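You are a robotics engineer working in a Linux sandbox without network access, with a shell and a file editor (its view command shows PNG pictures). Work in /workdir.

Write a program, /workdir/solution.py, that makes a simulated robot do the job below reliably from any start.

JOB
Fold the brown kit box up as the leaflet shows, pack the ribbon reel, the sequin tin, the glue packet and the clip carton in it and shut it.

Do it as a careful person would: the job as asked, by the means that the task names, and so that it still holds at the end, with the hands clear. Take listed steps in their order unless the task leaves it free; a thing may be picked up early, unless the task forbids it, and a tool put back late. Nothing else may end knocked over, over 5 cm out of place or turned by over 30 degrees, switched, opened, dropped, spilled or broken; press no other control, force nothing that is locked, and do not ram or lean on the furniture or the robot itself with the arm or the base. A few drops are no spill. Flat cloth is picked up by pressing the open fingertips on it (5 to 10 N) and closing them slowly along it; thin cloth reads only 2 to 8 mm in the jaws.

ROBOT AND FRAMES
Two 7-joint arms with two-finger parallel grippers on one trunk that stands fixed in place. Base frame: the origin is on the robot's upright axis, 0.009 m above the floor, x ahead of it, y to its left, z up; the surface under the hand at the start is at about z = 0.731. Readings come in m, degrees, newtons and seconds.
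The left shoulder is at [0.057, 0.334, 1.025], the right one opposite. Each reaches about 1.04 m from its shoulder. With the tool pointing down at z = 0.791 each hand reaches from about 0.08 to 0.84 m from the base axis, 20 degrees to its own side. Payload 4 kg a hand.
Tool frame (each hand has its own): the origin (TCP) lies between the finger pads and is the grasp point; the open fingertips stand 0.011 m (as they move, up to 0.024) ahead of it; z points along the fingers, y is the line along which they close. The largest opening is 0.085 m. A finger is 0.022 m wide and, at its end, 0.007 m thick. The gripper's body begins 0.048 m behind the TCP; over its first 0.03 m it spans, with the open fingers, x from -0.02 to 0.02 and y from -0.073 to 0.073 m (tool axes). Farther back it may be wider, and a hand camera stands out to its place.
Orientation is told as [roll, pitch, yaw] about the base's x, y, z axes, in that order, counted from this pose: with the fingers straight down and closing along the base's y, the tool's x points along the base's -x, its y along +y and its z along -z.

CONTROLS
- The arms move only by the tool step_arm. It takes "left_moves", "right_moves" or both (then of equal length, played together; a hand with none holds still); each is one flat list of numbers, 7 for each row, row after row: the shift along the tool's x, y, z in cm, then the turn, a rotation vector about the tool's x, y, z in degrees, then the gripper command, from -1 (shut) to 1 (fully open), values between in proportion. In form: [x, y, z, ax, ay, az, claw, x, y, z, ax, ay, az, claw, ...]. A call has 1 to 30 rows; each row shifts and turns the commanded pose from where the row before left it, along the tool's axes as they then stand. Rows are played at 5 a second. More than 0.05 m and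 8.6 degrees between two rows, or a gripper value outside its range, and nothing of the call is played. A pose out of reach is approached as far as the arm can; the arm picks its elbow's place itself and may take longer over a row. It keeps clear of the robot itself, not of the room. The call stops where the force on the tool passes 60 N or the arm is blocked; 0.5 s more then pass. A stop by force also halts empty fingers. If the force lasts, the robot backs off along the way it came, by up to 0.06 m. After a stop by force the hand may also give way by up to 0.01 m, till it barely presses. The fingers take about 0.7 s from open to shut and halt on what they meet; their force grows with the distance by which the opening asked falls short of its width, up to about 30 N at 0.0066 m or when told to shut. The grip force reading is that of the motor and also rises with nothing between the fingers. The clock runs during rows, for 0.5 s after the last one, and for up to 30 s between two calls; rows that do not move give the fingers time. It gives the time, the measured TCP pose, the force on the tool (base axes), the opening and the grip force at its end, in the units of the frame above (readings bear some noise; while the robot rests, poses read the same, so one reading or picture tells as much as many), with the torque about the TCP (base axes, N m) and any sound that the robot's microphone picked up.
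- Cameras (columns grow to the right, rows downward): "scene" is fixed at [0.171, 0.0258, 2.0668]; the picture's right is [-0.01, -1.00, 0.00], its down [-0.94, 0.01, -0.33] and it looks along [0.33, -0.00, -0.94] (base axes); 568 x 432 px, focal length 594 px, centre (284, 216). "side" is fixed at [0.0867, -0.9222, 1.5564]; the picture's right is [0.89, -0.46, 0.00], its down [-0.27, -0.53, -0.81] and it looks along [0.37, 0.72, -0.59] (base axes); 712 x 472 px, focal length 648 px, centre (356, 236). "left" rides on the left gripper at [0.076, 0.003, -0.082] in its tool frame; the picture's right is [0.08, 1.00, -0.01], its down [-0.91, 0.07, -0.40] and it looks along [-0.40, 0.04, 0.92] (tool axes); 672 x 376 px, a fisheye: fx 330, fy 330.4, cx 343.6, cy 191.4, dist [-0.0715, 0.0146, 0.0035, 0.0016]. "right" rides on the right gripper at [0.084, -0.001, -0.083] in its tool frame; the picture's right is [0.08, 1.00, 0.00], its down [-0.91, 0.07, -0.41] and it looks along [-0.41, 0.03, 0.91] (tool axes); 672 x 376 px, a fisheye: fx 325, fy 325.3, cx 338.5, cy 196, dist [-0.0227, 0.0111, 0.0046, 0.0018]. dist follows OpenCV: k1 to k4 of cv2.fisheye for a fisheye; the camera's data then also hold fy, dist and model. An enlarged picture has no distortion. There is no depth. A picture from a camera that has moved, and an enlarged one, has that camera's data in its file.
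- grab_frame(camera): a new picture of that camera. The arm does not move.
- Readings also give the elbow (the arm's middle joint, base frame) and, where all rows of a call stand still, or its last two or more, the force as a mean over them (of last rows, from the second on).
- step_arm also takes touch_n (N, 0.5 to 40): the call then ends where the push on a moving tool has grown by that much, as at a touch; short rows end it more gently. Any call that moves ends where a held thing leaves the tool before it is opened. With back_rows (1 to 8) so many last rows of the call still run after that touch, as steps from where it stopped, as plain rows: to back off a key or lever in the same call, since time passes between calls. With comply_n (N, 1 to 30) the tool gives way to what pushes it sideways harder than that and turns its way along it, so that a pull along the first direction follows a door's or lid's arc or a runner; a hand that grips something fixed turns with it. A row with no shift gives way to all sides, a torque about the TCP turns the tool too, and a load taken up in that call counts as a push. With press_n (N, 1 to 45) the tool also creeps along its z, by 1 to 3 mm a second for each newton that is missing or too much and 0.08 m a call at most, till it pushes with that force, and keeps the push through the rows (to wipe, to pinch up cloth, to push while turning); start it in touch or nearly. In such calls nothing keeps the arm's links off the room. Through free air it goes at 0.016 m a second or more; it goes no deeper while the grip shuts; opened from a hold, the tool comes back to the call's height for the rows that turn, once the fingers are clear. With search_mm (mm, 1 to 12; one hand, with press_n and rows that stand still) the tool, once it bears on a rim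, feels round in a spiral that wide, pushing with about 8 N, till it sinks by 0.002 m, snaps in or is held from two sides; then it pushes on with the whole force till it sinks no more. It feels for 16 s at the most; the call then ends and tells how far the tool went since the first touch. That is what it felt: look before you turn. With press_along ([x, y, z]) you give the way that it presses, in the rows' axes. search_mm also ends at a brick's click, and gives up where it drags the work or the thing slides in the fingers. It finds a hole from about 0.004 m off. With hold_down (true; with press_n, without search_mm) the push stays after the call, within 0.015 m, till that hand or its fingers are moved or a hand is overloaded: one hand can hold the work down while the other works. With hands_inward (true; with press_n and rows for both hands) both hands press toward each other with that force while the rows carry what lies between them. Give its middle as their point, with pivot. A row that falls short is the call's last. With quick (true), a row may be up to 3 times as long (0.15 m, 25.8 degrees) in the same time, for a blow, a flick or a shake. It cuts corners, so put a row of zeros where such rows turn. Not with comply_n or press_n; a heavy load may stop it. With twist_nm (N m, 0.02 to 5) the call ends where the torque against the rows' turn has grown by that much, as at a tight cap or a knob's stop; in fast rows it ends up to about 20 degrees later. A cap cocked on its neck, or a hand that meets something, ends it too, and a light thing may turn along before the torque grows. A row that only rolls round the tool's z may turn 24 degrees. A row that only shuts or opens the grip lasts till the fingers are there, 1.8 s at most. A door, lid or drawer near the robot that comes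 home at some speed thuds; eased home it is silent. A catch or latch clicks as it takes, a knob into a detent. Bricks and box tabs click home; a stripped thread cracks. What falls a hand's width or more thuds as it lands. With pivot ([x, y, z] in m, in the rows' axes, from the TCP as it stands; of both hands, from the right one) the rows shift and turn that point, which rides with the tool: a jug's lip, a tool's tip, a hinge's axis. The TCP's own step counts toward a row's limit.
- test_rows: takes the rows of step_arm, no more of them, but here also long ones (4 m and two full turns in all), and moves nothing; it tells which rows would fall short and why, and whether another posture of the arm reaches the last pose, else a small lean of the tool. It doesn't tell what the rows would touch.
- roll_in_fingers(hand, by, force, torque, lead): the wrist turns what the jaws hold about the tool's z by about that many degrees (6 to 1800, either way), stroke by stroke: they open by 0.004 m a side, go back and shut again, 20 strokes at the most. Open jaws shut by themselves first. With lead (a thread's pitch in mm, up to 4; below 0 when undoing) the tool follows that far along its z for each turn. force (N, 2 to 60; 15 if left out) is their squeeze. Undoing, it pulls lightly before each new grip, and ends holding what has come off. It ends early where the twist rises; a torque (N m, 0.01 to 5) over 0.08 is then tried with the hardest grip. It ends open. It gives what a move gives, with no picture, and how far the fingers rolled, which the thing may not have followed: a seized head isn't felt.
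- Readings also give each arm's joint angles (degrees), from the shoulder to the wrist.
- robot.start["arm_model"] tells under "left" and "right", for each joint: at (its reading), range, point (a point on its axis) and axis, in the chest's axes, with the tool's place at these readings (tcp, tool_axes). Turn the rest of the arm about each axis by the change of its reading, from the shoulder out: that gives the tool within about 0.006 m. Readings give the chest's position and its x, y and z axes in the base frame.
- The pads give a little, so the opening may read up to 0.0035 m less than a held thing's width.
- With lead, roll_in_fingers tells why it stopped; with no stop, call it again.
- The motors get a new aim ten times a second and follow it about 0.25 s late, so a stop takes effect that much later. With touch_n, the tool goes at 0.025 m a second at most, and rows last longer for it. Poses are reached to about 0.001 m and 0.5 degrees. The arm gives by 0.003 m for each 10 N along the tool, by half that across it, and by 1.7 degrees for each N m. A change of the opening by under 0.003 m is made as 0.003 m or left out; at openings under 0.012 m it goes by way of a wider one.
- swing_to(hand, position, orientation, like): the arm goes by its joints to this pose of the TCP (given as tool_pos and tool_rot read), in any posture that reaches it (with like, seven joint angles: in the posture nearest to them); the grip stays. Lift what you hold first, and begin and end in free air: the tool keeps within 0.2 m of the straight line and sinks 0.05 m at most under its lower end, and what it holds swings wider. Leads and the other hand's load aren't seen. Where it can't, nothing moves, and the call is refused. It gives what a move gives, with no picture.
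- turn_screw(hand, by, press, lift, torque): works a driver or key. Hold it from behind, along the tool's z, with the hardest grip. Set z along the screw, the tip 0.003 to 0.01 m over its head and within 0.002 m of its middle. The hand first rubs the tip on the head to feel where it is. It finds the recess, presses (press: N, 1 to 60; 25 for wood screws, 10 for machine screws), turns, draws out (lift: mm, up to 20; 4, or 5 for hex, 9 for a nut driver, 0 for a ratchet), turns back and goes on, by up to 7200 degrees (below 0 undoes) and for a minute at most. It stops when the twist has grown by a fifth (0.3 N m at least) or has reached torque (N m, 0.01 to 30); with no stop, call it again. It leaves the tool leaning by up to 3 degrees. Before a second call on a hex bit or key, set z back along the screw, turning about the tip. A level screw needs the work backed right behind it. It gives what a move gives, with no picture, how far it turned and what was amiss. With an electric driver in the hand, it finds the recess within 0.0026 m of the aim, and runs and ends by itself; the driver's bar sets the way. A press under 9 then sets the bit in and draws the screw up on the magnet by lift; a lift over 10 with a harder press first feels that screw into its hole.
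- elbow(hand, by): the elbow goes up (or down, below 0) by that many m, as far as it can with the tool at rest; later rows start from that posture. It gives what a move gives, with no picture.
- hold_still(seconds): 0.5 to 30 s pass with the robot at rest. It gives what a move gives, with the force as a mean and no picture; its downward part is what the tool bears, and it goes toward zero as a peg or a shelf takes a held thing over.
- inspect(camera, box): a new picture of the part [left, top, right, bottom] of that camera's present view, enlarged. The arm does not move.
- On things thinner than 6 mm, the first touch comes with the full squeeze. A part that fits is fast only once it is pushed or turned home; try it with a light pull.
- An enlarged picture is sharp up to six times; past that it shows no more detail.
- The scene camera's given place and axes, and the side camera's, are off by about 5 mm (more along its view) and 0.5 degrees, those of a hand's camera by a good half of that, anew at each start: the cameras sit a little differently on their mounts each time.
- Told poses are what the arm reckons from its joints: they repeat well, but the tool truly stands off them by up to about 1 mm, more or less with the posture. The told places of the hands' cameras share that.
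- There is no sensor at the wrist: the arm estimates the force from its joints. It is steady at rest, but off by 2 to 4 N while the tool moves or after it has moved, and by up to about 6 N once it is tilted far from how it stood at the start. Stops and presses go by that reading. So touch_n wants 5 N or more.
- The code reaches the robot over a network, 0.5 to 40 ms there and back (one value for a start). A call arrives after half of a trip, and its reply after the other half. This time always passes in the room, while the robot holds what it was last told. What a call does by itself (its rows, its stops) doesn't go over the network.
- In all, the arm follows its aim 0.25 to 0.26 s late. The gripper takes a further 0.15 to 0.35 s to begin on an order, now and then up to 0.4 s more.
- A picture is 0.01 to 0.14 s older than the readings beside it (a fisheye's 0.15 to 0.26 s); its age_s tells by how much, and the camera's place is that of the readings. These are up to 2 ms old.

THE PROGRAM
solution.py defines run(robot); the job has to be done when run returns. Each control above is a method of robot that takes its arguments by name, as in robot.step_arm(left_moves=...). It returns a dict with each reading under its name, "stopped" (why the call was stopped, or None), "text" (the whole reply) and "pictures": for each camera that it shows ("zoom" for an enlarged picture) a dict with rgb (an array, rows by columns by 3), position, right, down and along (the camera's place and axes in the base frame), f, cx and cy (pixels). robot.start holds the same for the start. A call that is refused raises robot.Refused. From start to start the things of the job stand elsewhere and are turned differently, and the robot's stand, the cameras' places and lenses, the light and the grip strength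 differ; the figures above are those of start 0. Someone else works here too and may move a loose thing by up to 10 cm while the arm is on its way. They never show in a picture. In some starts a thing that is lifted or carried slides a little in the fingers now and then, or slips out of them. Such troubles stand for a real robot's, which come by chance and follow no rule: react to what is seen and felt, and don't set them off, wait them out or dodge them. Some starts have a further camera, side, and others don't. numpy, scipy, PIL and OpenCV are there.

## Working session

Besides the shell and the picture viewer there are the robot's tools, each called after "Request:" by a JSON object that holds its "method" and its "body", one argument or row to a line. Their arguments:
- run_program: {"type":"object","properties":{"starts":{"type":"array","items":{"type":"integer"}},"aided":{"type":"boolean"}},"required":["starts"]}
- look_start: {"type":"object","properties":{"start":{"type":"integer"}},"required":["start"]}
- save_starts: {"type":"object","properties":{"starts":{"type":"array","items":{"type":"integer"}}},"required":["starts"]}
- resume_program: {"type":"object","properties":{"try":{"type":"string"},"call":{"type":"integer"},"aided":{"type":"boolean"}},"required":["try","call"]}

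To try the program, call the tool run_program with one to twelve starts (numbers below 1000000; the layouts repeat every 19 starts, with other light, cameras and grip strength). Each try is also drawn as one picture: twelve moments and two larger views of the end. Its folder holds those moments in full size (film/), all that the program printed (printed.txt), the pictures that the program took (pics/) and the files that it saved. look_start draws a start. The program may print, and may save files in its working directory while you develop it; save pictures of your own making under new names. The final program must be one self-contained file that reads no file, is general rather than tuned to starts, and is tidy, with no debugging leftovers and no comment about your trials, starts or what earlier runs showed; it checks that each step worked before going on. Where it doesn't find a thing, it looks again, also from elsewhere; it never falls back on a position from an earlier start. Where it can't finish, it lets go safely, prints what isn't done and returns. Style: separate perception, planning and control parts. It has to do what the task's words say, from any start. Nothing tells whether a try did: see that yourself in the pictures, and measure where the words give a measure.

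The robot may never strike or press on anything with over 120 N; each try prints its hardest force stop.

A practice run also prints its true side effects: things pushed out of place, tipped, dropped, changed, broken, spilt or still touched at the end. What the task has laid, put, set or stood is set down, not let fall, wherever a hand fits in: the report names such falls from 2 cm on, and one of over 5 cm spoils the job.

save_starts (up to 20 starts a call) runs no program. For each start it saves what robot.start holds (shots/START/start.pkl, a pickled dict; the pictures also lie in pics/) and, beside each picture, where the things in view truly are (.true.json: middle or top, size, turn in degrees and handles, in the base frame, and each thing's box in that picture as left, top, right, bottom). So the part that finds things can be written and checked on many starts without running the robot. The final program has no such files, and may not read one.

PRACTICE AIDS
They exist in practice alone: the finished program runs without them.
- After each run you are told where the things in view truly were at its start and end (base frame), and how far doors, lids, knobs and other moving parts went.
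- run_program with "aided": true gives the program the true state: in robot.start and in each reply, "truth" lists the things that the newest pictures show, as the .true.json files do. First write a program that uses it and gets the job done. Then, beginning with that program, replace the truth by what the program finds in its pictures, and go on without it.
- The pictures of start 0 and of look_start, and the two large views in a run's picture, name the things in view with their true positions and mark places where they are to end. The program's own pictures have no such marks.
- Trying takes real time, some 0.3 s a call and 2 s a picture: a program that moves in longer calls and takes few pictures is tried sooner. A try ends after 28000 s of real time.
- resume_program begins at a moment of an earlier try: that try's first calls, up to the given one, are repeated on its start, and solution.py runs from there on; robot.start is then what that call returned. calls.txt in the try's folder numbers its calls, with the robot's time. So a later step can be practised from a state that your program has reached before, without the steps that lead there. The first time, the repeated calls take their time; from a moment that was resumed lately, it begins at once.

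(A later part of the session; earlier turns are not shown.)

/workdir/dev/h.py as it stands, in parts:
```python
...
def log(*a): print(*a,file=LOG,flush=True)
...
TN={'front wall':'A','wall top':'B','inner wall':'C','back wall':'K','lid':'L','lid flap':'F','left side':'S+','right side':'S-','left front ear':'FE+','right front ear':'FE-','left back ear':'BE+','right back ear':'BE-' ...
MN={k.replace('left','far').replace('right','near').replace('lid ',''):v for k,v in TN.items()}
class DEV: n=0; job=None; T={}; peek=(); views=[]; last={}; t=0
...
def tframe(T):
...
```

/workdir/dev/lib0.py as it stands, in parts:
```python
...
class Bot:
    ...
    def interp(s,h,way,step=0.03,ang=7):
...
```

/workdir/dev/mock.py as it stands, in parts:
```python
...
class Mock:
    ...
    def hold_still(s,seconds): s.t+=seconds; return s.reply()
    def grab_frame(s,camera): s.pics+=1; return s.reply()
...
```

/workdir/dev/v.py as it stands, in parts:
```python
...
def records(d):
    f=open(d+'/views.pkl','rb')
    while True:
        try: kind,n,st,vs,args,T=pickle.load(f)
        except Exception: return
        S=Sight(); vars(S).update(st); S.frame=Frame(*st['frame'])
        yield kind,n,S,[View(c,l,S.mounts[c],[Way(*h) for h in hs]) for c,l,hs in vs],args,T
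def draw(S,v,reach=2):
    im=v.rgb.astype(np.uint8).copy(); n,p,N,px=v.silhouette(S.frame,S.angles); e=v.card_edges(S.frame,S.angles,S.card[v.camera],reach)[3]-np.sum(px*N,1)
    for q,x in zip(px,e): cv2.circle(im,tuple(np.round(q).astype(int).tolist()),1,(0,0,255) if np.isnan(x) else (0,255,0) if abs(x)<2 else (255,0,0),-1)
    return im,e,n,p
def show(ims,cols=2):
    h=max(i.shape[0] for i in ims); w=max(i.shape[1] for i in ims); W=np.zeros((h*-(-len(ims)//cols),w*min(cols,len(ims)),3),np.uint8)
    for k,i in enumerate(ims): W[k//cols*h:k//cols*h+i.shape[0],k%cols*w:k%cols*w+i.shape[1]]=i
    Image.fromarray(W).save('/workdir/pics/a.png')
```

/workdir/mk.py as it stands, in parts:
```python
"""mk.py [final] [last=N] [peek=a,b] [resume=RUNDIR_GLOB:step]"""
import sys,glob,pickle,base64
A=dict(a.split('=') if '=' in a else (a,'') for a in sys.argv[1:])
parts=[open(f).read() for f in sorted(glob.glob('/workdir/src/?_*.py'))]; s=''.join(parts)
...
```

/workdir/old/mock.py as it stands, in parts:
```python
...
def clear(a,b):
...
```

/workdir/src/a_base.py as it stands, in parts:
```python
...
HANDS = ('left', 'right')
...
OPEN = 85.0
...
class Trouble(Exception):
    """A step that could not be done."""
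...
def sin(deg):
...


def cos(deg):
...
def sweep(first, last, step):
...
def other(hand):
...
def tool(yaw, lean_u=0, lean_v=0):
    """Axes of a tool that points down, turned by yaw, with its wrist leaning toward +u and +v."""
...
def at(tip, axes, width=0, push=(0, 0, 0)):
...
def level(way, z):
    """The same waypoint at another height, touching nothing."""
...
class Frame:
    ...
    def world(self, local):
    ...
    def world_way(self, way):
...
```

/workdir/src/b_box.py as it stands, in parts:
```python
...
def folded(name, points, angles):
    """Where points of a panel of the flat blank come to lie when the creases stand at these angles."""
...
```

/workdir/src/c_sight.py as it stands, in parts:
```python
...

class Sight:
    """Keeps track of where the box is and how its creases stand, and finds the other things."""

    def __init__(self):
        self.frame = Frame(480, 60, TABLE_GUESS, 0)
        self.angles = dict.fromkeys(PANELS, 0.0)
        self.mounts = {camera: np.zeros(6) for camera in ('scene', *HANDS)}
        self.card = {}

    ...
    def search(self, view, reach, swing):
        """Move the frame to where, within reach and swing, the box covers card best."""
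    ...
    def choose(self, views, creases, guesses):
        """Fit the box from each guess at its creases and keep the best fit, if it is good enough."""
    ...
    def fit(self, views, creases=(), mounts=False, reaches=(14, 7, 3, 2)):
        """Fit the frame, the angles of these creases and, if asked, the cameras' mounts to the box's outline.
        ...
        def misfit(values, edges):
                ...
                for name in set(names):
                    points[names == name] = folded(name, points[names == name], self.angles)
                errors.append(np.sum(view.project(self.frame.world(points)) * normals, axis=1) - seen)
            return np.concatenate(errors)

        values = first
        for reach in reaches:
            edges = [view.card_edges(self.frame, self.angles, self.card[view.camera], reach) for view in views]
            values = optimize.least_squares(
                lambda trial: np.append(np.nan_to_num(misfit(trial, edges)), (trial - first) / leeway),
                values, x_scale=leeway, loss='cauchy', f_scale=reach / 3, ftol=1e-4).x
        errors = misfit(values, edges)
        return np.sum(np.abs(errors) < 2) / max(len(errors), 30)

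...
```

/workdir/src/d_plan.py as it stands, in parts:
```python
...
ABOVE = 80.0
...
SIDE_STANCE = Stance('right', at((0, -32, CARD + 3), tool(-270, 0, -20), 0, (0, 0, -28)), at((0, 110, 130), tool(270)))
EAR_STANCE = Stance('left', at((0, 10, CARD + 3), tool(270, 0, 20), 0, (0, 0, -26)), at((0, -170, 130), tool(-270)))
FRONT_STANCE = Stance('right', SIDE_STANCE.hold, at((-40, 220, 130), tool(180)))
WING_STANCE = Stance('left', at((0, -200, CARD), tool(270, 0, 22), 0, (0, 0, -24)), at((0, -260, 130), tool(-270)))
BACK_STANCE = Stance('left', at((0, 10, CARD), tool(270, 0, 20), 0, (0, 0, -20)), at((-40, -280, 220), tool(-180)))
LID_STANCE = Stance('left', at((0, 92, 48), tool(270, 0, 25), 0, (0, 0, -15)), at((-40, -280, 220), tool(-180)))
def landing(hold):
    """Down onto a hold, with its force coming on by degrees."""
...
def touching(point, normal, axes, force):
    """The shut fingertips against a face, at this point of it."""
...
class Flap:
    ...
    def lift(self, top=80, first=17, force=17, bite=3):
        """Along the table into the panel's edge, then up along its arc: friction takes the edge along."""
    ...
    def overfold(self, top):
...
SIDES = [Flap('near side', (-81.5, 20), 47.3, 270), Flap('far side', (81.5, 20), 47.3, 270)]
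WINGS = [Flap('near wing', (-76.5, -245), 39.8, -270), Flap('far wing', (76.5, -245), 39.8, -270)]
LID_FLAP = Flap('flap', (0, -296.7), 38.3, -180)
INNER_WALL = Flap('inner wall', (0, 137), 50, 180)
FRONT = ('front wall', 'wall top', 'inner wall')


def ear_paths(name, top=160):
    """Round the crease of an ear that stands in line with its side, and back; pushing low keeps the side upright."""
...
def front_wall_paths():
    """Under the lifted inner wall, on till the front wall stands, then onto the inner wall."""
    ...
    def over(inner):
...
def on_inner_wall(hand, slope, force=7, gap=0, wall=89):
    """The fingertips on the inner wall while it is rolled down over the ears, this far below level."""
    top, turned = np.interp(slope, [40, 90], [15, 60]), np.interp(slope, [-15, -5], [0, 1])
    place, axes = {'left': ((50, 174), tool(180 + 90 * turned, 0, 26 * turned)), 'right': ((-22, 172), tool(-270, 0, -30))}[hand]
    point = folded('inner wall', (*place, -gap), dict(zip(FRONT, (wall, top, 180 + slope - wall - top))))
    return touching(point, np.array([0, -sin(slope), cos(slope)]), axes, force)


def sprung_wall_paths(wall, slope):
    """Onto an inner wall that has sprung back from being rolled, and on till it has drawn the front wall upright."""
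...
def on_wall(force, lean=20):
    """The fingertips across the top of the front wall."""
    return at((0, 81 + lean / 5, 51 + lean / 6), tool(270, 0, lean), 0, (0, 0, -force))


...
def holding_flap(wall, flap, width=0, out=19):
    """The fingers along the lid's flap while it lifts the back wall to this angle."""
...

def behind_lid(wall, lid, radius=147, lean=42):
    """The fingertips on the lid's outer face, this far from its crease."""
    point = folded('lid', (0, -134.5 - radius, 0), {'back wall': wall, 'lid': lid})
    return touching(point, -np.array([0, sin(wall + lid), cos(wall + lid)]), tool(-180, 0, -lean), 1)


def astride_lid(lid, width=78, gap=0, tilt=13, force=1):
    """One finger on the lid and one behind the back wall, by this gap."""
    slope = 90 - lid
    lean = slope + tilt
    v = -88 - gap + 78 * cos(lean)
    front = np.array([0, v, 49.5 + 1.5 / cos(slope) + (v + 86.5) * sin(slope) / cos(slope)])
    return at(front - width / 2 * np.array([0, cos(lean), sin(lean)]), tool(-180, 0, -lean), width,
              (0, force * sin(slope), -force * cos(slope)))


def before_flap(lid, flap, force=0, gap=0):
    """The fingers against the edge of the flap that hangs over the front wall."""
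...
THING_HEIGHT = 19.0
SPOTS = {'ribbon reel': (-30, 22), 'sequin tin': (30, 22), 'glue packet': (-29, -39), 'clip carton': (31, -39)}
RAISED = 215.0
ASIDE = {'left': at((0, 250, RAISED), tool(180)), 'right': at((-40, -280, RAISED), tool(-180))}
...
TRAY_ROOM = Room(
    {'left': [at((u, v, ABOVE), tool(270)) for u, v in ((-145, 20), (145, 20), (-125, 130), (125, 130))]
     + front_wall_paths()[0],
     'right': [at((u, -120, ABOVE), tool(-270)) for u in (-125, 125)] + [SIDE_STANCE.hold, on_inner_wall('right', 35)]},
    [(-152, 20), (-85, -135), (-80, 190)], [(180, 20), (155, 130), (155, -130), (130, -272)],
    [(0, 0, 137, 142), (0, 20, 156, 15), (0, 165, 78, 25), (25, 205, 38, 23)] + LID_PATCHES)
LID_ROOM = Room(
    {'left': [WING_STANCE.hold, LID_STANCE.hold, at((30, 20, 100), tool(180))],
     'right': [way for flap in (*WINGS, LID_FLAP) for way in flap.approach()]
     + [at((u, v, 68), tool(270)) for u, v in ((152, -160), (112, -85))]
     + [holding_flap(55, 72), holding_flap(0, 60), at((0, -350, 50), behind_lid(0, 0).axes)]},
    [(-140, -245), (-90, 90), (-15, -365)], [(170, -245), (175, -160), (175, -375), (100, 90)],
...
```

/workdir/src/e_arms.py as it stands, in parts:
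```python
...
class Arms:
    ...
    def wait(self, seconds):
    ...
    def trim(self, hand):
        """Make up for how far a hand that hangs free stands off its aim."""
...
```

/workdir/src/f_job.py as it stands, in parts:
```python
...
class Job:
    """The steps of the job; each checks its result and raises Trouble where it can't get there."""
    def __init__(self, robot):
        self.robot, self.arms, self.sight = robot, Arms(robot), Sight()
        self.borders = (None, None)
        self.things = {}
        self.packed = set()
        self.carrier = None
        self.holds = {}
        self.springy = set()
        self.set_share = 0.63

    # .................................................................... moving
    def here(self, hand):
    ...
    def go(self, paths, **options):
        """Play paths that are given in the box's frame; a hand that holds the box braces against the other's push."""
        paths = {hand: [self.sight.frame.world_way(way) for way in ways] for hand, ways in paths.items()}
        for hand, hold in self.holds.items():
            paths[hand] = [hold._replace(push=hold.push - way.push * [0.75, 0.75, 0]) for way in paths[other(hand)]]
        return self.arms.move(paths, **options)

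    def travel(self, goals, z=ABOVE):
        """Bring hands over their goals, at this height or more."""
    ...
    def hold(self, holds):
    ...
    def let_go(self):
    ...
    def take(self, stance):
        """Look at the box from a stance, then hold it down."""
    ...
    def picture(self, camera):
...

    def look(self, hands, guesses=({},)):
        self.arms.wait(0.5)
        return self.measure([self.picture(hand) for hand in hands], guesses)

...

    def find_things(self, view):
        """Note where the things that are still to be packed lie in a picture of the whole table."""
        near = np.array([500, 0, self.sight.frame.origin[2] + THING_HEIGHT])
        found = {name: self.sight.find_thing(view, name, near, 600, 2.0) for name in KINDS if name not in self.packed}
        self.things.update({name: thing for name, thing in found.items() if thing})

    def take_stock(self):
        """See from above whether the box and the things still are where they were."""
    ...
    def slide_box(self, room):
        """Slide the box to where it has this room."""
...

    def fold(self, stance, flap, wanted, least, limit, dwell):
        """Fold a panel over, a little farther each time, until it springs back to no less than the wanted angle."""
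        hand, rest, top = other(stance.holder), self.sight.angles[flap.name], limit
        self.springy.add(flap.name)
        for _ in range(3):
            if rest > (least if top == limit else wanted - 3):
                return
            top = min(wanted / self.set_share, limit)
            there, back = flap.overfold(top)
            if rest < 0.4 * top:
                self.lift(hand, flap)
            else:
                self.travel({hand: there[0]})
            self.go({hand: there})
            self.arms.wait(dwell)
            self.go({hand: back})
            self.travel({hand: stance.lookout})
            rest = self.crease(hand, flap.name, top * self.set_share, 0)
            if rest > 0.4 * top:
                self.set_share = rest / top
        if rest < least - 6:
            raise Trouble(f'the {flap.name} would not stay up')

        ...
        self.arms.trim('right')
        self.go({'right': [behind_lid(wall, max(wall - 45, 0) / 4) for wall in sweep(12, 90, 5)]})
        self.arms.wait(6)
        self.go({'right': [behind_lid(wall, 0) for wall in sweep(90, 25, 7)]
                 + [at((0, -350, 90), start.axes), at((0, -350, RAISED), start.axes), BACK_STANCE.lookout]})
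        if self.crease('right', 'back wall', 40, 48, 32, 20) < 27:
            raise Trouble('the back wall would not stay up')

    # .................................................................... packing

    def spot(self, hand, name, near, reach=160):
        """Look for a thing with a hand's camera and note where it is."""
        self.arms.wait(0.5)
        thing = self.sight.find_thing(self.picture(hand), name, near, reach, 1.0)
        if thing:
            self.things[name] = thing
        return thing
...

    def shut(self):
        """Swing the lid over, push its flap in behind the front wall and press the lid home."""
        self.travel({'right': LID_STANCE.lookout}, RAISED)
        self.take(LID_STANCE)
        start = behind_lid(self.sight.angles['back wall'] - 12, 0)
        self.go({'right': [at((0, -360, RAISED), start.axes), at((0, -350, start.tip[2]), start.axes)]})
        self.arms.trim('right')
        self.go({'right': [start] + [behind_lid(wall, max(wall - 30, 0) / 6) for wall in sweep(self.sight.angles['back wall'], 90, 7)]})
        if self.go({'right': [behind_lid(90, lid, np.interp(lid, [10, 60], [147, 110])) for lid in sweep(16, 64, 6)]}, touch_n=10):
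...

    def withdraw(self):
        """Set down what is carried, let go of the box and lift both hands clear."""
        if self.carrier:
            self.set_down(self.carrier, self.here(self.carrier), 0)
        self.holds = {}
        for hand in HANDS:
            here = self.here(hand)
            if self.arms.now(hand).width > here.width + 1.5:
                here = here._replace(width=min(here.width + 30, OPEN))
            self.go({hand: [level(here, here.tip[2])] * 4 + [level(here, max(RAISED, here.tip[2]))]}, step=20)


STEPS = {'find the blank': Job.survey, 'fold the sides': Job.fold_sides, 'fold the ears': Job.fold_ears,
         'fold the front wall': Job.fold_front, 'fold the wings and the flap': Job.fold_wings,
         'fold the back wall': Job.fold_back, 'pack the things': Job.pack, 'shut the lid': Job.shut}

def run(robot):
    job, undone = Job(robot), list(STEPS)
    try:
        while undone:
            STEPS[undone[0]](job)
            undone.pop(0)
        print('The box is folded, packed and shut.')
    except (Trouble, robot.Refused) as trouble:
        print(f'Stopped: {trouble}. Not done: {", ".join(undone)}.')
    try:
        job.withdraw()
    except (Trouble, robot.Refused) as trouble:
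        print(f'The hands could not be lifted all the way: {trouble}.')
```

```bash
cd /workdir && cat > /tmp/a.py <<'E'
exec(open('/workdir/dev/v.py').read())
ims=[]
for d,lo in(('053_start5',276),('053_start13',370)):
    for kind,n,S,vs,args,T in records('runs/'+d):
        if kind=='fit' and n>lo and (d,n) not in globals().setdefault('seen',set()):
            seen.add((d,n))
            if vs[0].camera=='right' or (d=='053_start13' and n>400):
                for v in vs: ims.append(draw(S,v,14)[0]); print(d,n,v.camera)
show(ims[:6])
E
python3 /tmp/a.py; grep fit runs/053_start13/log.txt | tail -22 | cut -c1-120
```

```text
053_start5 281 right
053_start5 380 right
053_start13 384 right
053_start13 415 left
053_start13 415 right
  #233 fit 1.00 463.2,61.8,-15.2 err -0.8,-1.4,0.1 W+=-3503(-3598) W-=100(+1)
  #244 fit 1.00 463.2,62.2,-15.1 err -0.7,-1.0,0.1 W+=97(+2) F=64(+1) W-=100(+1)
  #244 fit 0.69 462.7,62.1,-15.0 err -1.3,-1.0,0.2 W+=97(+2) F=49(-14) W-=100(+1)
  #250 fit 0.94 462.9,62.8,-15.2 err -0.8,-0.7,0.2 W+=96 F=64 W-=99
  #264 fit 0.96 463.1,63.0,-15.3 err -0.7,-0.5,0.0 K=20 W+=95 F=65 W-=99
  #264 fit 0.89 462.9,62.1,-15.3 err -0.9,-1.4,0.0 K=13(-7) W+=92 F=186 W-=88
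  #264 fit 0.96 463.1,63.0,-15.3 err -0.7,-0.5,0.0 K=20 W+=95 F=65 W-=99
  #264 fit 0.89 462.8,62.1,-15.3 err -0.9,-1.4,0.0 K=13(-7) W+=92 F=152 W-=88
  #274 fit 0.97 463.0,62.5,-15.3 err -1.1,-1.1,-0.0 K=41 W+=97 F=63 W-=100
  #274 fit 0.65 463.0,62.9,-15.2 err -1.0,-0.6,0.1 K=44 W+=102 F=100(+37) W-=113
  #274 fit 0.97 463.0,62.4,-15.3 err -1.1,-1.1,-0.0 K=41 W+=97 F=63 W-=100
  #274 fit 0.97 463.0,62.5,-15.3 err -1.1,-1.0,-0.0 K=41 W+=97 F=63 W-=100
  #278 fit 0.99 463.6,63.5,-15.4  K=40 W+=92(-2) F=66(+3) W-=99
  #300 fit 0.98 463.4,64.4,-15.2 err -0.3,0.9,0.2 K=40 W+=97 F=60(-3) W-=99
  #322 fit 0.98 463.0,63.7,-15.2 err -0.8,0.2,0.2 K=40 W+=97 F=62(-2) W-=100
  #345 fit 0.93 463.5,65.0,-15.4 err -0.2,1.5,-0.0 K=40 W+=97 F=62 W-=100
  #369 fit 0.88 463.9,64.8,-15.1 err 0.2,1.3,0.3 K=40 W+=97(+2) F=62 W-=100
  #384 fit 1.00 462.6,62.3,-15.2 err -1.1,-1.2,0.2 K=41 W+=97(+2) F=63 W-=100(+1)
  #415 fit 0.96 464.7,70.6,-15.1 err 0.2,0.1,0.0 K=90 L=90(-2)
  #415 fit 0.96 464.7,70.6,-15.1 err 0.2,0.1,0.0 K=90 L=80(-12)
  #415 fit 0.96 464.7,70.6,-15.1 err 0.2,0.1,0.0 K=90 L=70(-22)
  #415 fit 0.96 464.7,70.6,-15.1 err 0.2,0.1,0.0 K=90 L=60(-32)
```

View /workdir/pics/a.png

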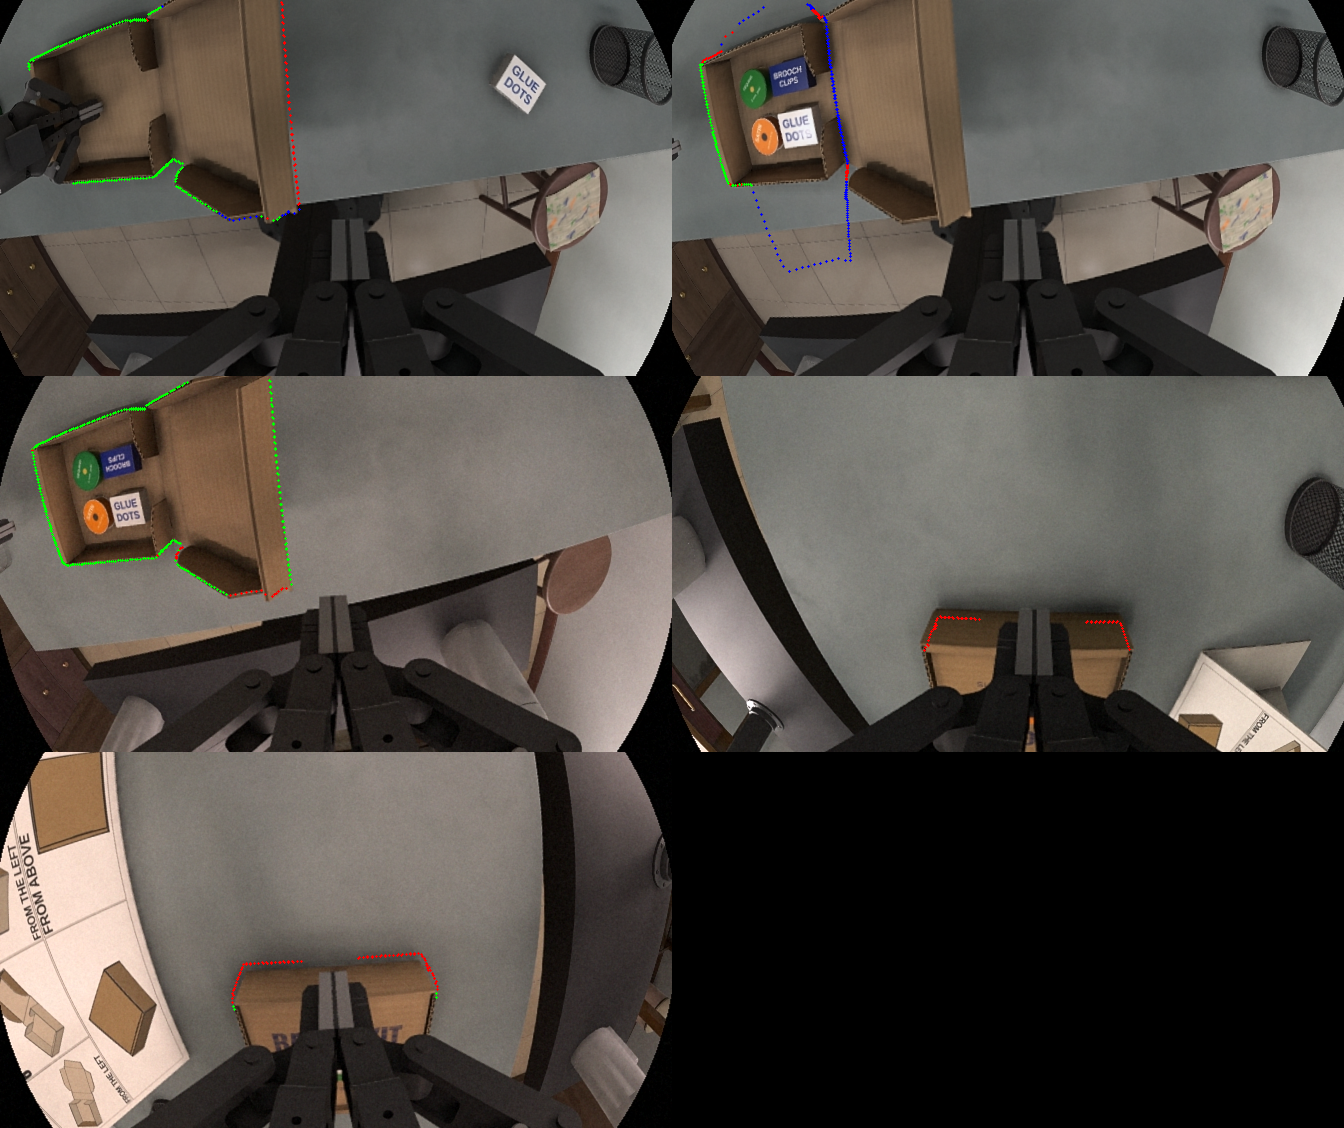

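```bash
cd /workdir && grep -E 'fit|err' runs/053_start5/log.txt | tail -22 | head -20 | cut -c1-110; awk '/== 7/{f=1} f' runs/053_start13/log.txt | grep -v fit | cut -c1-170
python3 - <<'E'
p='src/c_sight.py'; s=open(p).read()
old=s[s.index("            values = optimize.least_squares("):s.index("        errors = misfit(values, edges)")]
s=s.replace(old,'''            values = optimize.least_squares(
                lambda trial: np.append(softened(misfit(trial, edges), reach / 3), (trial - first) / leeway),
                values, x_scale=leeway, ftol=1e-4).x
''')
s=s.replace('''class Sight:''','''def softened(errors, scale):
    """Errors that count for ever less as they grow past a scale; missing ones count for nothing."""
    errors = np.nan_to_num(errors)
    return scale * np.sign(errors) * np.sqrt(np.log1p((errors / scale) ** 2))


class Sight:''')
open(p,'w').write(s)
E
cat > dev/t4.py <<'E'
"""re-run recorded fits with the present code; t4.py RUNGLOB"""
exec(open('/workdir/dev/v.py').read())
for d in sorted(glob.glob('/workdir/runs/'+sys.argv[1]+'*')):
    best={}; tt=0
    for kind,n,S,vs,args,T in records(d):
        if kind!='fit': continue
        g=dict(S.angles); t0=time.process_time(); q=S.fit(vs,args[0],**args[1]); tt=max(tt,time.process_time()-t0); t=tframe(T); est=np.r_[S.frame.origin[:2],S.frame.yaw]
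        tv={v:T[k]['now'] for k,v in TN.items() if k in T}
        if any(abs(S.angles[c]-g[c])>25 for c in args[0]): continue
        ae={MN[c]:round(S.angles[c]-tv[MN[c]]) for c in args[0] if MN[c] in tv and abs(S.angles[c]-tv[MN[c]])>3}
        if q>best.get(n,(0,))[0]: best[n]=q,(np.zeros(3) if t is None else est-t),ae,[v.camera[0] for v in vs]
    print(d[-12:],len(best),'max time %.1f'%tt)
    for n,(q,e,ae,c) in best.items():
        if n>5 and (q<0.8 or np.abs(e*[1,1,3]).max()>2.2 or ae): print('  ',n,'%.2f'%q,e,ae,c)
E
python3 dev/t4.py 053
```

```text
  #285 scene ribbon reel: 558.0,394.0,-90.0,45.4,45.4 err -2.0,-2.0,0.0,-2.6,-2.6
  #285 scene sequin tin: 646.0,339.0,26.6,48.8,47.9 err -3.0,-1.0,0.0,-1.2,-2.1
  #285 scene glue packet: 447.5,-394.5,45.0,53.7,43.8 err 1.5,2.5,-1.0,0.7,1.8
  #285 scene clip carton: 590.6,-326.8,-82.9,59.7,37.1 err 0.6,4.2,0.1,3.7,1.1
  #290 left ribbon reel: 559.5,396.0,0.0,45.7,44.7 err -0.5,0.0,0.0,-2.3,-3.3
  #293 left ribbon reel: 560.5,394.0,-90.0,44.7,44.7 err 0.5,-2.0,0.0,-3.3,-3.3
  #299 fit 0.91 551.9,64.8,-11.8 err -1.8,-0.7,0.6 K=41 W+=97 F=62(-2) W-=99
  #306 left ribbon reel: 526.1,92.5,45.0,44.5,44.5 err -0.9,-0.5,0.0,-3.5,-3.5
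  #311 left sequin tin: 648.2,340.1,26.6,48.6,48.1 err -0.8,0.1,0.0,-1.4,-1.9
  #314 left sequin tin: 649.2,338.6,0.0,50.7,49.7 err 0.2,-1.4,0.0,0.7,-0.3
  #321 fit 0.92 552.5,64.3,-11.9 err -1.2,-1.2,0.4 K=41 W+=98 F=62(-2) W-=98
  #328 left sequin tin: 587.7,79.9,-45.0,48.8,46.7 err -0.3,-0.1,0.0,-1.2,-3.3
  #333 right glue packet: 445.0,-396.2,46.1,51.2,41.2 err -1.0,0.8,0.1,-1.8,-0.8
  #336 right glue packet: 446.2,-395.6,46.0,52.9,42.0 err 0.2,1.4,0.0,-0.1,-0.0
  #344 fit 0.88 554.4,65.8,-12.1 err 0.6,0.3,0.2 K=64(+24) W+=99 F=62 W-=98
  #351 right glue packet: 516.4,35.0,77.9,52.1,41.7 err -0.6,-0.0,-0.1,-0.9,-0.3
  #356 right clip carton: 590.2,-332.1,-83.7,54.1,35.3 err 0.2,-1.1,-0.7,-1.9,-0.7
  #359 right clip carton: 589.6,-327.2,-83.2,59.7,36.4 err -0.4,3.8,-0.2,3.7,0.4
  #366 fit 0.90 554.3,65.9,-12.2 err 0.6,0.4,0.1 K=64(+24) W+=99(+4) F=62 W-=98
  #373 right clip carton: 576.0,21.8,77.8,55.7,36.7 err -1.0,-0.2,-0.2,-0.3,0.7
== 7 shut the lid call 377 t=577
#378 shut:403 |r -41,-280,220 T:
#381 take:51 |l -0,91,108
#385 hold:37 |l -0.3,92.4,55.2
#386 hold:38 |l -0.0,92.3,48.0 f=3,1,-15
#387 shut:406 |r -1,-350,80 T:
#389 shut:408 |r -0,-65,187 T: L=9
#391 shut:409 |r -0,16,101 T: L=63
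#393 shut:411 |r 0.4,-56.7,54.8 w=78.8 g=0 T: K=90 L=65 BE+=90 BE-=90
#395 shut:415 |l 0.2,126.1,58.9 T:
#397 shut:416 |r 0.0,-55.2,51.7 w=78.4 g=0 T: L=70 box 0.3,4.4,-0.2
#399 shut:418 |l 0.4,82.0,53.2 T: F=110
#401 shut:420 |r 0.6,-51.7,50.1 f=2,1,-6 w=79.5 g=2 T: K=88 L=78 F=113
#403 shut:422 |l 0,181,129 |r 0.1,-52.5,47.5 f=1,1,-5 w=79.2 g=0 T: L=82 F=92
#405 shut:423 |r -0.3,-49.9,39.9 f=3,-1,-6 w=79.5 g=2 T: K=90 L=92 F=88 box -0.2,8.4,-0.0
#407 shut:424 T:
#409 shut:426 |r 0,-149,130 T:
#411 shut:427 T:
#416 withdraw:443 |l 1,173,214
#417 withdraw:443 |r -0,-156,215
== end t=638
/053_start13 37 max time 1.1
   278 1.00 [0. 0. 0.] {'W+': -6} ['s']
s/053_start2 23 max time 1.1
   20 0.74 [0. 0. 0.] {} ['s', 'l', 'r', 'l', 'r', 'l', 'r']
   33 0.75 [-0.9 -0.5  0.2] {} ['l', 'r']
   57 0.80 [-1.2 -1.1  0.2] {} ['l', 'r']
   179 0.87 [-1.4 -0.9  0.3] {'C': 6} ['l', 'r']
   183 0.79 [0.8 0.1 0.5] {'C': 6} ['l']
   222 0.90 [-1.6 -0.9  0.2] {'C': 5} ['l', 'r']
   226 0.78 [0.4 0.2 0.6] {'C': 5} ['l']
   265 0.89 [-1.2 -0.6  0.2] {'C': 6} ['l', 'r']
s/053_start5 37 max time 1.0
   222 1.00 [-2.4 -1.   0.5] {} ['r']
   229 1.00 [-2.4 -1.   0.4] {} ['r']
   281 0.94 [-2.2 -0.3  0.2] {} ['r']
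   344 0.88 [0.6 0.3 0.3] {'K': 7} ['l', 'r']
   366 0.90 [0.6 0.4 0.1] {'K': 24, 'W+': 4} ['l', 'r']
   380 0.21 [ 1.6  1.  -2.6] {} ['r']
s/053_start7 18 max time 0.9
   147 0.99 [ 1.1 -1.1 -0.3] {'C': 7} ['l', 'r']
   151 0.87 [ 0.6  0.1 -0.4] {'C': 6} ['l']
   190 0.99 [ 1.3 -0.8  0.1] {'C': 6} ['l', 'r']
   194 0.89 [ 1.1  0.4 -0. ] {'C': 5} ['l']
   233 0.99 [ 0.7 -1.1 -0.1] {'C': 6} ['l', 'r']
```

```bash
cd /workdir && cp -r src old/src_053 && python3 - <<'E'
p='src/d_plan.py'; s=open(p).read()
s=s.replace("""    place, axes = {'left': ((50, 174), tool(180 + 90 * turned, 0, 26 * turned)), 'right': ((-22, 172), tool(-270, 0, -30))}[hand]
""","""    place, axes = {'left': ((50, 174), tool(180 + 90 * turned, 0, 26 * turned)),
                   'right': ((-22, 177), tool(-270, 0, -30))}[hand]
""")
s=s.replace("return at((0, 81 + lean / 5, 51 + lean / 6)","return at((-22, 82 + lean / 3, 51 + lean / 8)")
s=s.replace("SPOTS = {'ribbon reel': (-30, 22), 'sequin tin': (30, 22), 'glue packet': (-29, -39), 'clip carton': (31, -39)}","SPOTS = {'ribbon reel': (-32, 22), 'sequin tin': (32, 22), 'glue packet': (-29, -43), 'clip carton': (31, -43)}")
a=s.index("def behind_lid"); b=s.index("def astride_lid")
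s=s[:a]+'''def behind_lid(wall, lid, nearer=0, lean=42):
    """The fingertips on the lid's outer face; they draw nearer to its crease as it comes over."""
    radius = np.interp(lid, [10, 60], [147, 110]) - nearer
    point = folded('lid', (0, -134.5 - radius, 0), {'back wall': wall, 'lid': lid})
    return touching(point, -np.array([0, sin(wall + lid), cos(wall + lid)]), tool(-180, 0, -lean), 1)


'''+s[b:]
open(p,'w').write(s)

p='src/f_job.py'; s=open(p).read()
s=s.replace("        self.springy = set()\n        self.set_share","        self.springy = set()\n        self.guesses = []\n        self.set_share",1)
a=s.index("    def look(self"); b=s.index("    def find_things")
s=s[:a]+'''    def expect(self, name, *angles):
        """Note how a crease that is about to be worked may stand at the next look, if not as before."""
        self.springy.add(name)
        self.guesses = [{name: angle} for angle in angles]

    def look(self, hands):
        self.arms.wait(0.5)
        return self.measure([self.picture(hand) for hand in hands])

    def measure(self, views):
        """Measure the box's place and its springy creases anew; tell how far it has moved."""
        before, creases, guesses = self.sight.frame, sorted(self.springy), self.guesses + [{}]
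        if not self.sight.choose(views, creases, guesses):
            self.sight.search(views[0], 120, 24)
            if not self.sight.choose(views, creases, guesses):
                self.sight.frame = before
                raise Trouble('the box is not seen as it should be')
        self.guesses, corners = [], [(0, 150, 0), (0, -250, 0)]
        return np.linalg.norm(self.sight.frame.world(corners) - before.world(corners), axis=1).max()

'''+s[b:]
a=s.index("    def fold(self"); b=s.index("    # .................................................................... packing")
s=s[:a]+'''    def check(self, stance, name):
        """Look how a crease stands."""
        self.travel({other(stance.holder): stance.lookout})
        self.look([other(stance.holder)])
        return self.sight.angles[name]

    def fold(self, stance, flap, wanted, least, limit, dwell):
        """Fold a panel over, a little farther each time, until it springs back to no less than the wanted angle."""
        hand, rest, top = other(stance.holder), self.sight.angles[flap.name], limit
        for _ in range(3):
            if rest > (least if top == limit else wanted - 3):
                return
            top = min(wanted / self.set_share, limit)
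            there, back = flap.overfold(top)
            self.expect(flap.name, top * self.set_share, top * self.set_share / 2)
            if rest < 25:
                self.lift(hand, flap)
            else:
                self.travel({hand: there[0]})
            self.go({hand: there})
            self.arms.wait(dwell)
            self.go({hand: back})
            rest = self.check(stance, flap.name)
            if rest > top / 2:
                self.set_share = rest / top
        if rest < least - 5:
            raise Trouble(f'the {flap.name} would not stay up')

    def fold_ear(self, stance, name):
        hand, (there, back) = other(stance.holder), ear_paths(name)
        if self.sight.angles[name] < 60:
            self.travel({hand: there[0]})
            self.go({hand: there[:1]}, step=25)
            self.arms.trim(hand)
            self.guesses = [{name: 85}]
            self.go({hand: there[1:]})
            self.arms.wait(2)
            self.go({hand: back})
            if self.check(stance, name) < 60:
                raise Trouble(f'the {name} would not fold in')

    def fold_sides(self):
        self.slide_box(TRAY_ROOM)
        self.take(SIDE_STANCE)
        for side in SIDES:
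            self.fold(SIDE_STANCE, side, 98, 80, 147, 10)

    def fold_ears(self):
        for stance, ear in ((SIDE_STANCE, 'front ear'), (EAR_STANCE, 'back ear')):
            if stance.holder not in self.holds:
                self.take(stance)
            for end in ('far', 'near'):
                self.fold_ear(stance, f'{end} {ear}')

    def raise_front(self):
        """Stand the front wall up; the left fingers end on top of the inner wall."""
        if self.sight.angles['inner wall'] < 12:
            self.expect('inner wall', 22)
            self.lift('left', INNER_WALL, top=58, first=8, force=15)
            if self.check(FRONT_STANCE, 'inner wall') < 12:
                raise Trouble('the inner wall would not lift')
        wall, slope = self.sight.angles['front wall'], sum(self.sight.angles[name] for name in FRONT) - 180
        approach, rise = front_wall_paths() if slope < -50 else sprung_wall_paths(wall, slope)
        self.travel({'left': approach[0]})
        self.go({'left': approach})
        self.arms.trim('left')
        self.springy.add('front wall')
        self.guesses = [LOCKED_FRONT] + SPRUNG_FRONTS
        self.go({'left': rise})

    def press_past_ears(self):
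        """Bear on the inner wall until the ears under it have sunk and drawn the sides upright."""
        self.go({'left': [on_inner_wall('left', slope) for slope in (*sweep(-15, -5, 1), *sweep(0, 33, 2))]})
        for force in sweep(8, 22, 1):
            self.arms.wait(2)
            if self.here('left').tip[2] < on_inner_wall('left', 22).tip[2]:
                return self.go({'left': [on_inner_wall('left', 31)]})
            self.go({'left': [on_inner_wall('left', 33, force)]})
        raise Trouble('the ears would not give way to the inner wall')

    def roll_home(self):
        """The right fingers take the inner wall over and roll it down while the left ones bear on its top."""
        self.let_go()
        self.go({'right': [on_inner_wall('right', 30, 0, 30)]})
        self.go({'right': [on_inner_wall('right', 30, 0, 6), on_inner_wall('right', 33)]}, step=6)
        self.go({'left': [on_inner_wall('left', 30, 0, 6)]}, step=4)
        self.go({'left': [at((40, 100, ABOVE), on_wall(0).axes)]})
        self.hold({'left': on_wall(26)})
        self.go({'right': [on_inner_wall('right', slope, slope / 5) for slope in sweep(36, 90, 2)]})
        self.holds = {'left': self.sight.frame.world_way(on_wall(42))}
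        self.go({'right': [on_inner_wall('right', 90, force) for force in (18, 18, 18, 21, 24, 24, 24, 24, 12, 0)]})
        self.go({'right': [on_inner_wall('right', 50, 0, 40), EAR_STANCE.lookout]})
        self.holds = {}

    def fold_front(self):
        """Raise the front wall, roll the inner wall over the ears and press its tabs into their slots."""
        self.take(FRONT_STANCE)
        self.arms.heard, press = '', on_wall(44, -4)
        if self.sight.angles['front wall'] < 80:
            self.raise_front()
            self.press_past_ears()
            self.roll_home()
        else:
            self.let_go()
            self.travel({'right': EAR_STANCE.lookout, 'left': press})
        self.go({'left': [press]}, step=6)
        self.arms.wait(6)
        home = 'click' in self.arms.heard or self.here('left').tip[2] < 51.5
        self.go({'left': landing(press)[::-1] + [at((0, 40, 130), tool(270))]})
        self.look(HANDS)
        if not home or self.sight.angles['front wall'] < 80:
            raise Trouble('the tabs did not click home')
        self.springy.clear()
        self.sight.angles.update(LOCKED_FRONT)

    def fold_wings(self):
        self.take_stock()
        self.slide_box(LID_ROOM)
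        self.take(WING_STANCE)
        self.set_share = 0.59
        for wing in WINGS:
            self.fold(WING_STANCE, wing, 98, 93, 175, 7)
        self.fold(WING_STANCE, LID_FLAP, 65, 55, 160, 7)
        self.springy.clear()

    def lift_lid(self):
        """Lift the lid by its flap, so that it stays high enough for the fingers to get behind it."""
        flap = self.sight.angles['flap']
        self.go({'right': [holding_flap(0, flap, 30, 70), holding_flap(0, flap, 30, 55)]})
        self.arms.trim('right')
        self.expect('back wall', 20, 28)
        self.go({'right': [holding_flap(0, flap, 30)] + [holding_flap(0, flap)] * 2}, step=20)
        self.go({'right': [holding_flap(wall, flap) for wall in sweep(0, 55, 5)]})
        self.arms.wait(3)
        self.go({'right': [holding_flap(wall, flap) for wall in sweep(55, 15, 6)]
                 + [holding_flap(15, flap, 36)] * 2 + [holding_flap(15, flap, 36, 75)]})
        if self.check(BACK_STANCE, 'back wall') < 14:
            raise Trouble('the lid would not lift')

    def fold_back(self):
        self.take(BACK_STANCE)
        if self.sight.angles['back wall'] < 14:
            self.lift_lid()
        axes = behind_lid(0, 0).axes
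        self.go({'right': [at((0, -370, 170), axes), at((0, -350, behind_lid(10, 0).tip[2] + 10), axes)]})
        self.arms.trim('right')
        self.expect('back wall', 40, 32)
        self.go({'right': [behind_lid(wall, max(wall - 45, 0) / 4) for wall in sweep(12, 90, 5)]})
        self.arms.wait(6)
        self.go({'right': [behind_lid(wall, 0) for wall in sweep(90, 25, 7)] + [at((0, -350, z), axes) for z in (90, RAISED)]})
        if self.check(BACK_STANCE, 'back wall') < 27:
            raise Trouble('the back wall would not stay up')
        self.springy.clear()

'''+s[b:]
a=s.index("    def shut(self"); b=s.index("    def withdraw")
s=s[:a]+'''    def swing_lid(self):
        """Push the lid over till its wings are in the box, then take it and the back wall between the open fingers."""
        first, bent = self.sight.angles['back wall'], max(self.sight.angles['lid'], 0)
        start = behind_lid(first - 12, bent)
        self.go({'right': [at((0, -360, RAISED), start.axes), at((0, -350, start.tip[2]), start.axes)]})
        self.arms.trim('right')
        self.springy, self.guesses = {'back wall', 'lid'}, LIDS
        self.go({'right': [start] + [behind_lid(wall, max(bent, (wall - 30) / 6)) for wall in sweep(first, 90, 7)]})
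        if self.go({'right': [behind_lid(90, lid) for lid in sweep(np.clip(bent, 16, 58), 64, 6)]}, touch_n=10):
            raise Trouble('a wing caught on a side')
        self.go({'right': [behind_lid(90, 64, nearer, lean) for nearer, lean in ((13, 34), (25, 26), (38, 26))]
                 + [astride_lid(64, width, 4, 0) for width in (0, 15, 30, 45, 60, 70, 78, 78)]
                 + [astride_lid(64, gap=4, tilt=7), astride_lid(64, gap=4), astride_lid(66)]})

    def tuck_flap(self):
        """Bend the flap back with the left fingers and lower it in behind the front wall."""
        hold, flap, self.holds = LID_STANCE.hold, self.sight.angles['flap'], {}
        self.go({'left': [level(hold, 49), at((0, 94, 56), hold.axes), at((0, 125, 60), hold.axes)]})
        self.go({'right': [astride_lid(71)]})
        self.go({'left': [before_flap(71, flap, 0, 12), before_flap(71, flap), before_flap(71, 80, 1),
                          before_flap(71, 90, 2), before_flap(71, 102, 2.7)]}, step=6)
        caught = self.go({'right': [astride_lid(75), astride_lid(80, force=3)]}, step=4, touch_n=10)
        self.go({'left': [at((0, 115, 62), tool(270, 0, 10)), at((0, 180, 130), tool(270))]})
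        if caught:
            raise Trouble('the flap caught on the front wall')

    def shut(self):
        self.travel(ASIDE, RAISED)
        self.take(LID_STANCE)
        self.swing_lid()
        self.tuck_flap()
        self.go({'right': [astride_lid(85, force=2), astride_lid(90, force=3), astride_lid(92, force=10)]}, step=4)
        self.arms.wait(8)
        free = astride_lid(90, OPEN, force=0)
        self.go({'right': [astride_lid(91, OPEN, force=2)] * 3 + [free, level(free, ABOVE), LID_STANCE.lookout]})
        self.arms.wait(8)
        self.look(HANDS)
        if self.sight.angles['back wall'] + self.sight.angles['lid'] < 174:
            raise Trouble('the lid came up again')

'''+s[b:]
a=s.index("def run(robot)")
s=s[:a]+'''def attempt(job, action, purpose):
    try:
        action(job)
        return True
    except (Trouble, job.robot.Refused) as trouble:
        print(f'Could not {purpose}: {trouble}.')
        return False


def run(robot):
    job, undone, setbacks = Job(robot), list(STEPS), 0
    while undone and setbacks < 3:
        if attempt(job, STEPS[undone[0]], undone[0]):
            undone, setbacks = undone[1:], 0
        else:
            setbacks += 1
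            attempt(job, Job.withdraw, 'lift the hands clear')
    print(f'Not done: {", ".join(undone)}.' if undone else 'The box is folded, packed and shut.')
'''
s=s.replace("hold.push - way.push * [0.75, 0.75, 0]","hold.push - way.push * [0.85, 0.85, 0]")
open(p,'w').write(s)
p='src/d_plan.py'; s=open(p).read()
s=s.replace("FRONT = ('front wall', 'wall top', 'inner wall')\n","""
# How the creases may be found after the front wall or the lid has been worked.
FRONT = ('front wall', 'wall top', 'inner wall')
LOCKED_FRONT = dict.fromkeys([*FRONT, 'near side', 'far side', 'near front ear', 'far front ear'], 90)
SPRUNG_FRONTS = [dict(zip(FRONT, angles)) for angles in ((50, 38, 70), (50, 3, 55))]
LIDS = [{'back wall': wall, 'lid': lid} for wall, lid in ((90, 90), (80, 80), (70, 70), (58, 55), (54, 38), (54, 20))]
""")
open(p,'w').write(s)
E
python3 dev/mock.py 5 13; sed -n '/    def withdraw/,/^STEPS/p' src/f_job.py
```

```text
start 5
  roll_home:245 fold_front:262 attempt:464 6.0 link1 link1 3 reach 518..524
  roll_home:246 fold_front:262 attempt:464 7.7 link1 link1 0 reach 622..622
The box is folded, packed and shut.
  calls 410 time 579 pictures 83
start 13
  roll_home:245 fold_front:262 attempt:464 6.0 link1 link1 3 reach 330..334
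  roll_home:246 fold_front:262 attempt:464 7.7 link1 link1 0 reach 540..540
The box is folded, packed and shut.
  calls 417 time 588 pictures 83
    def withdraw(self):
        """Set down what is carried, let go of the box and lift both hands clear."""
        if self.carrier:
            self.set_down(self.carrier, self.here(self.carrier), 0)
        self.holds = {}
        for hand in HANDS:
            here = self.here(hand)
            if self.arms.now(hand).width > here.width + 1.5:
                here = here._replace(width=min(here.width + 30, OPEN))
            self.go({hand: [level(here, here.tip[2])] * 4 + [level(here, max(RAISED, here.tip[2]))]}, step=20)


STEPS = {'find the blank': Job.survey, 'fold the sides': Job.fold_sides, 'fold the ears': Job.fold_ears,
```

```bash
cd /workdir && cat > dev/x_hold.py <<'E'
_run=run
def run(robot):
    _run(robot); sp=DEV.job.robot
    if 'truth' in robot.start:
        for k in range(3):
            sp.hold_still(seconds=20); r=robot.grab_frame(camera='right'); log('later',[(t['name'][14:],t['now']) for t in r['truth'] if t['name'][14:] in('lid','back wall','lid flap')])
E
python3 mk.py peek=roll_home,tuck_flap,shut extra=dev/x_hold.py
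```

```text
(no output)
```

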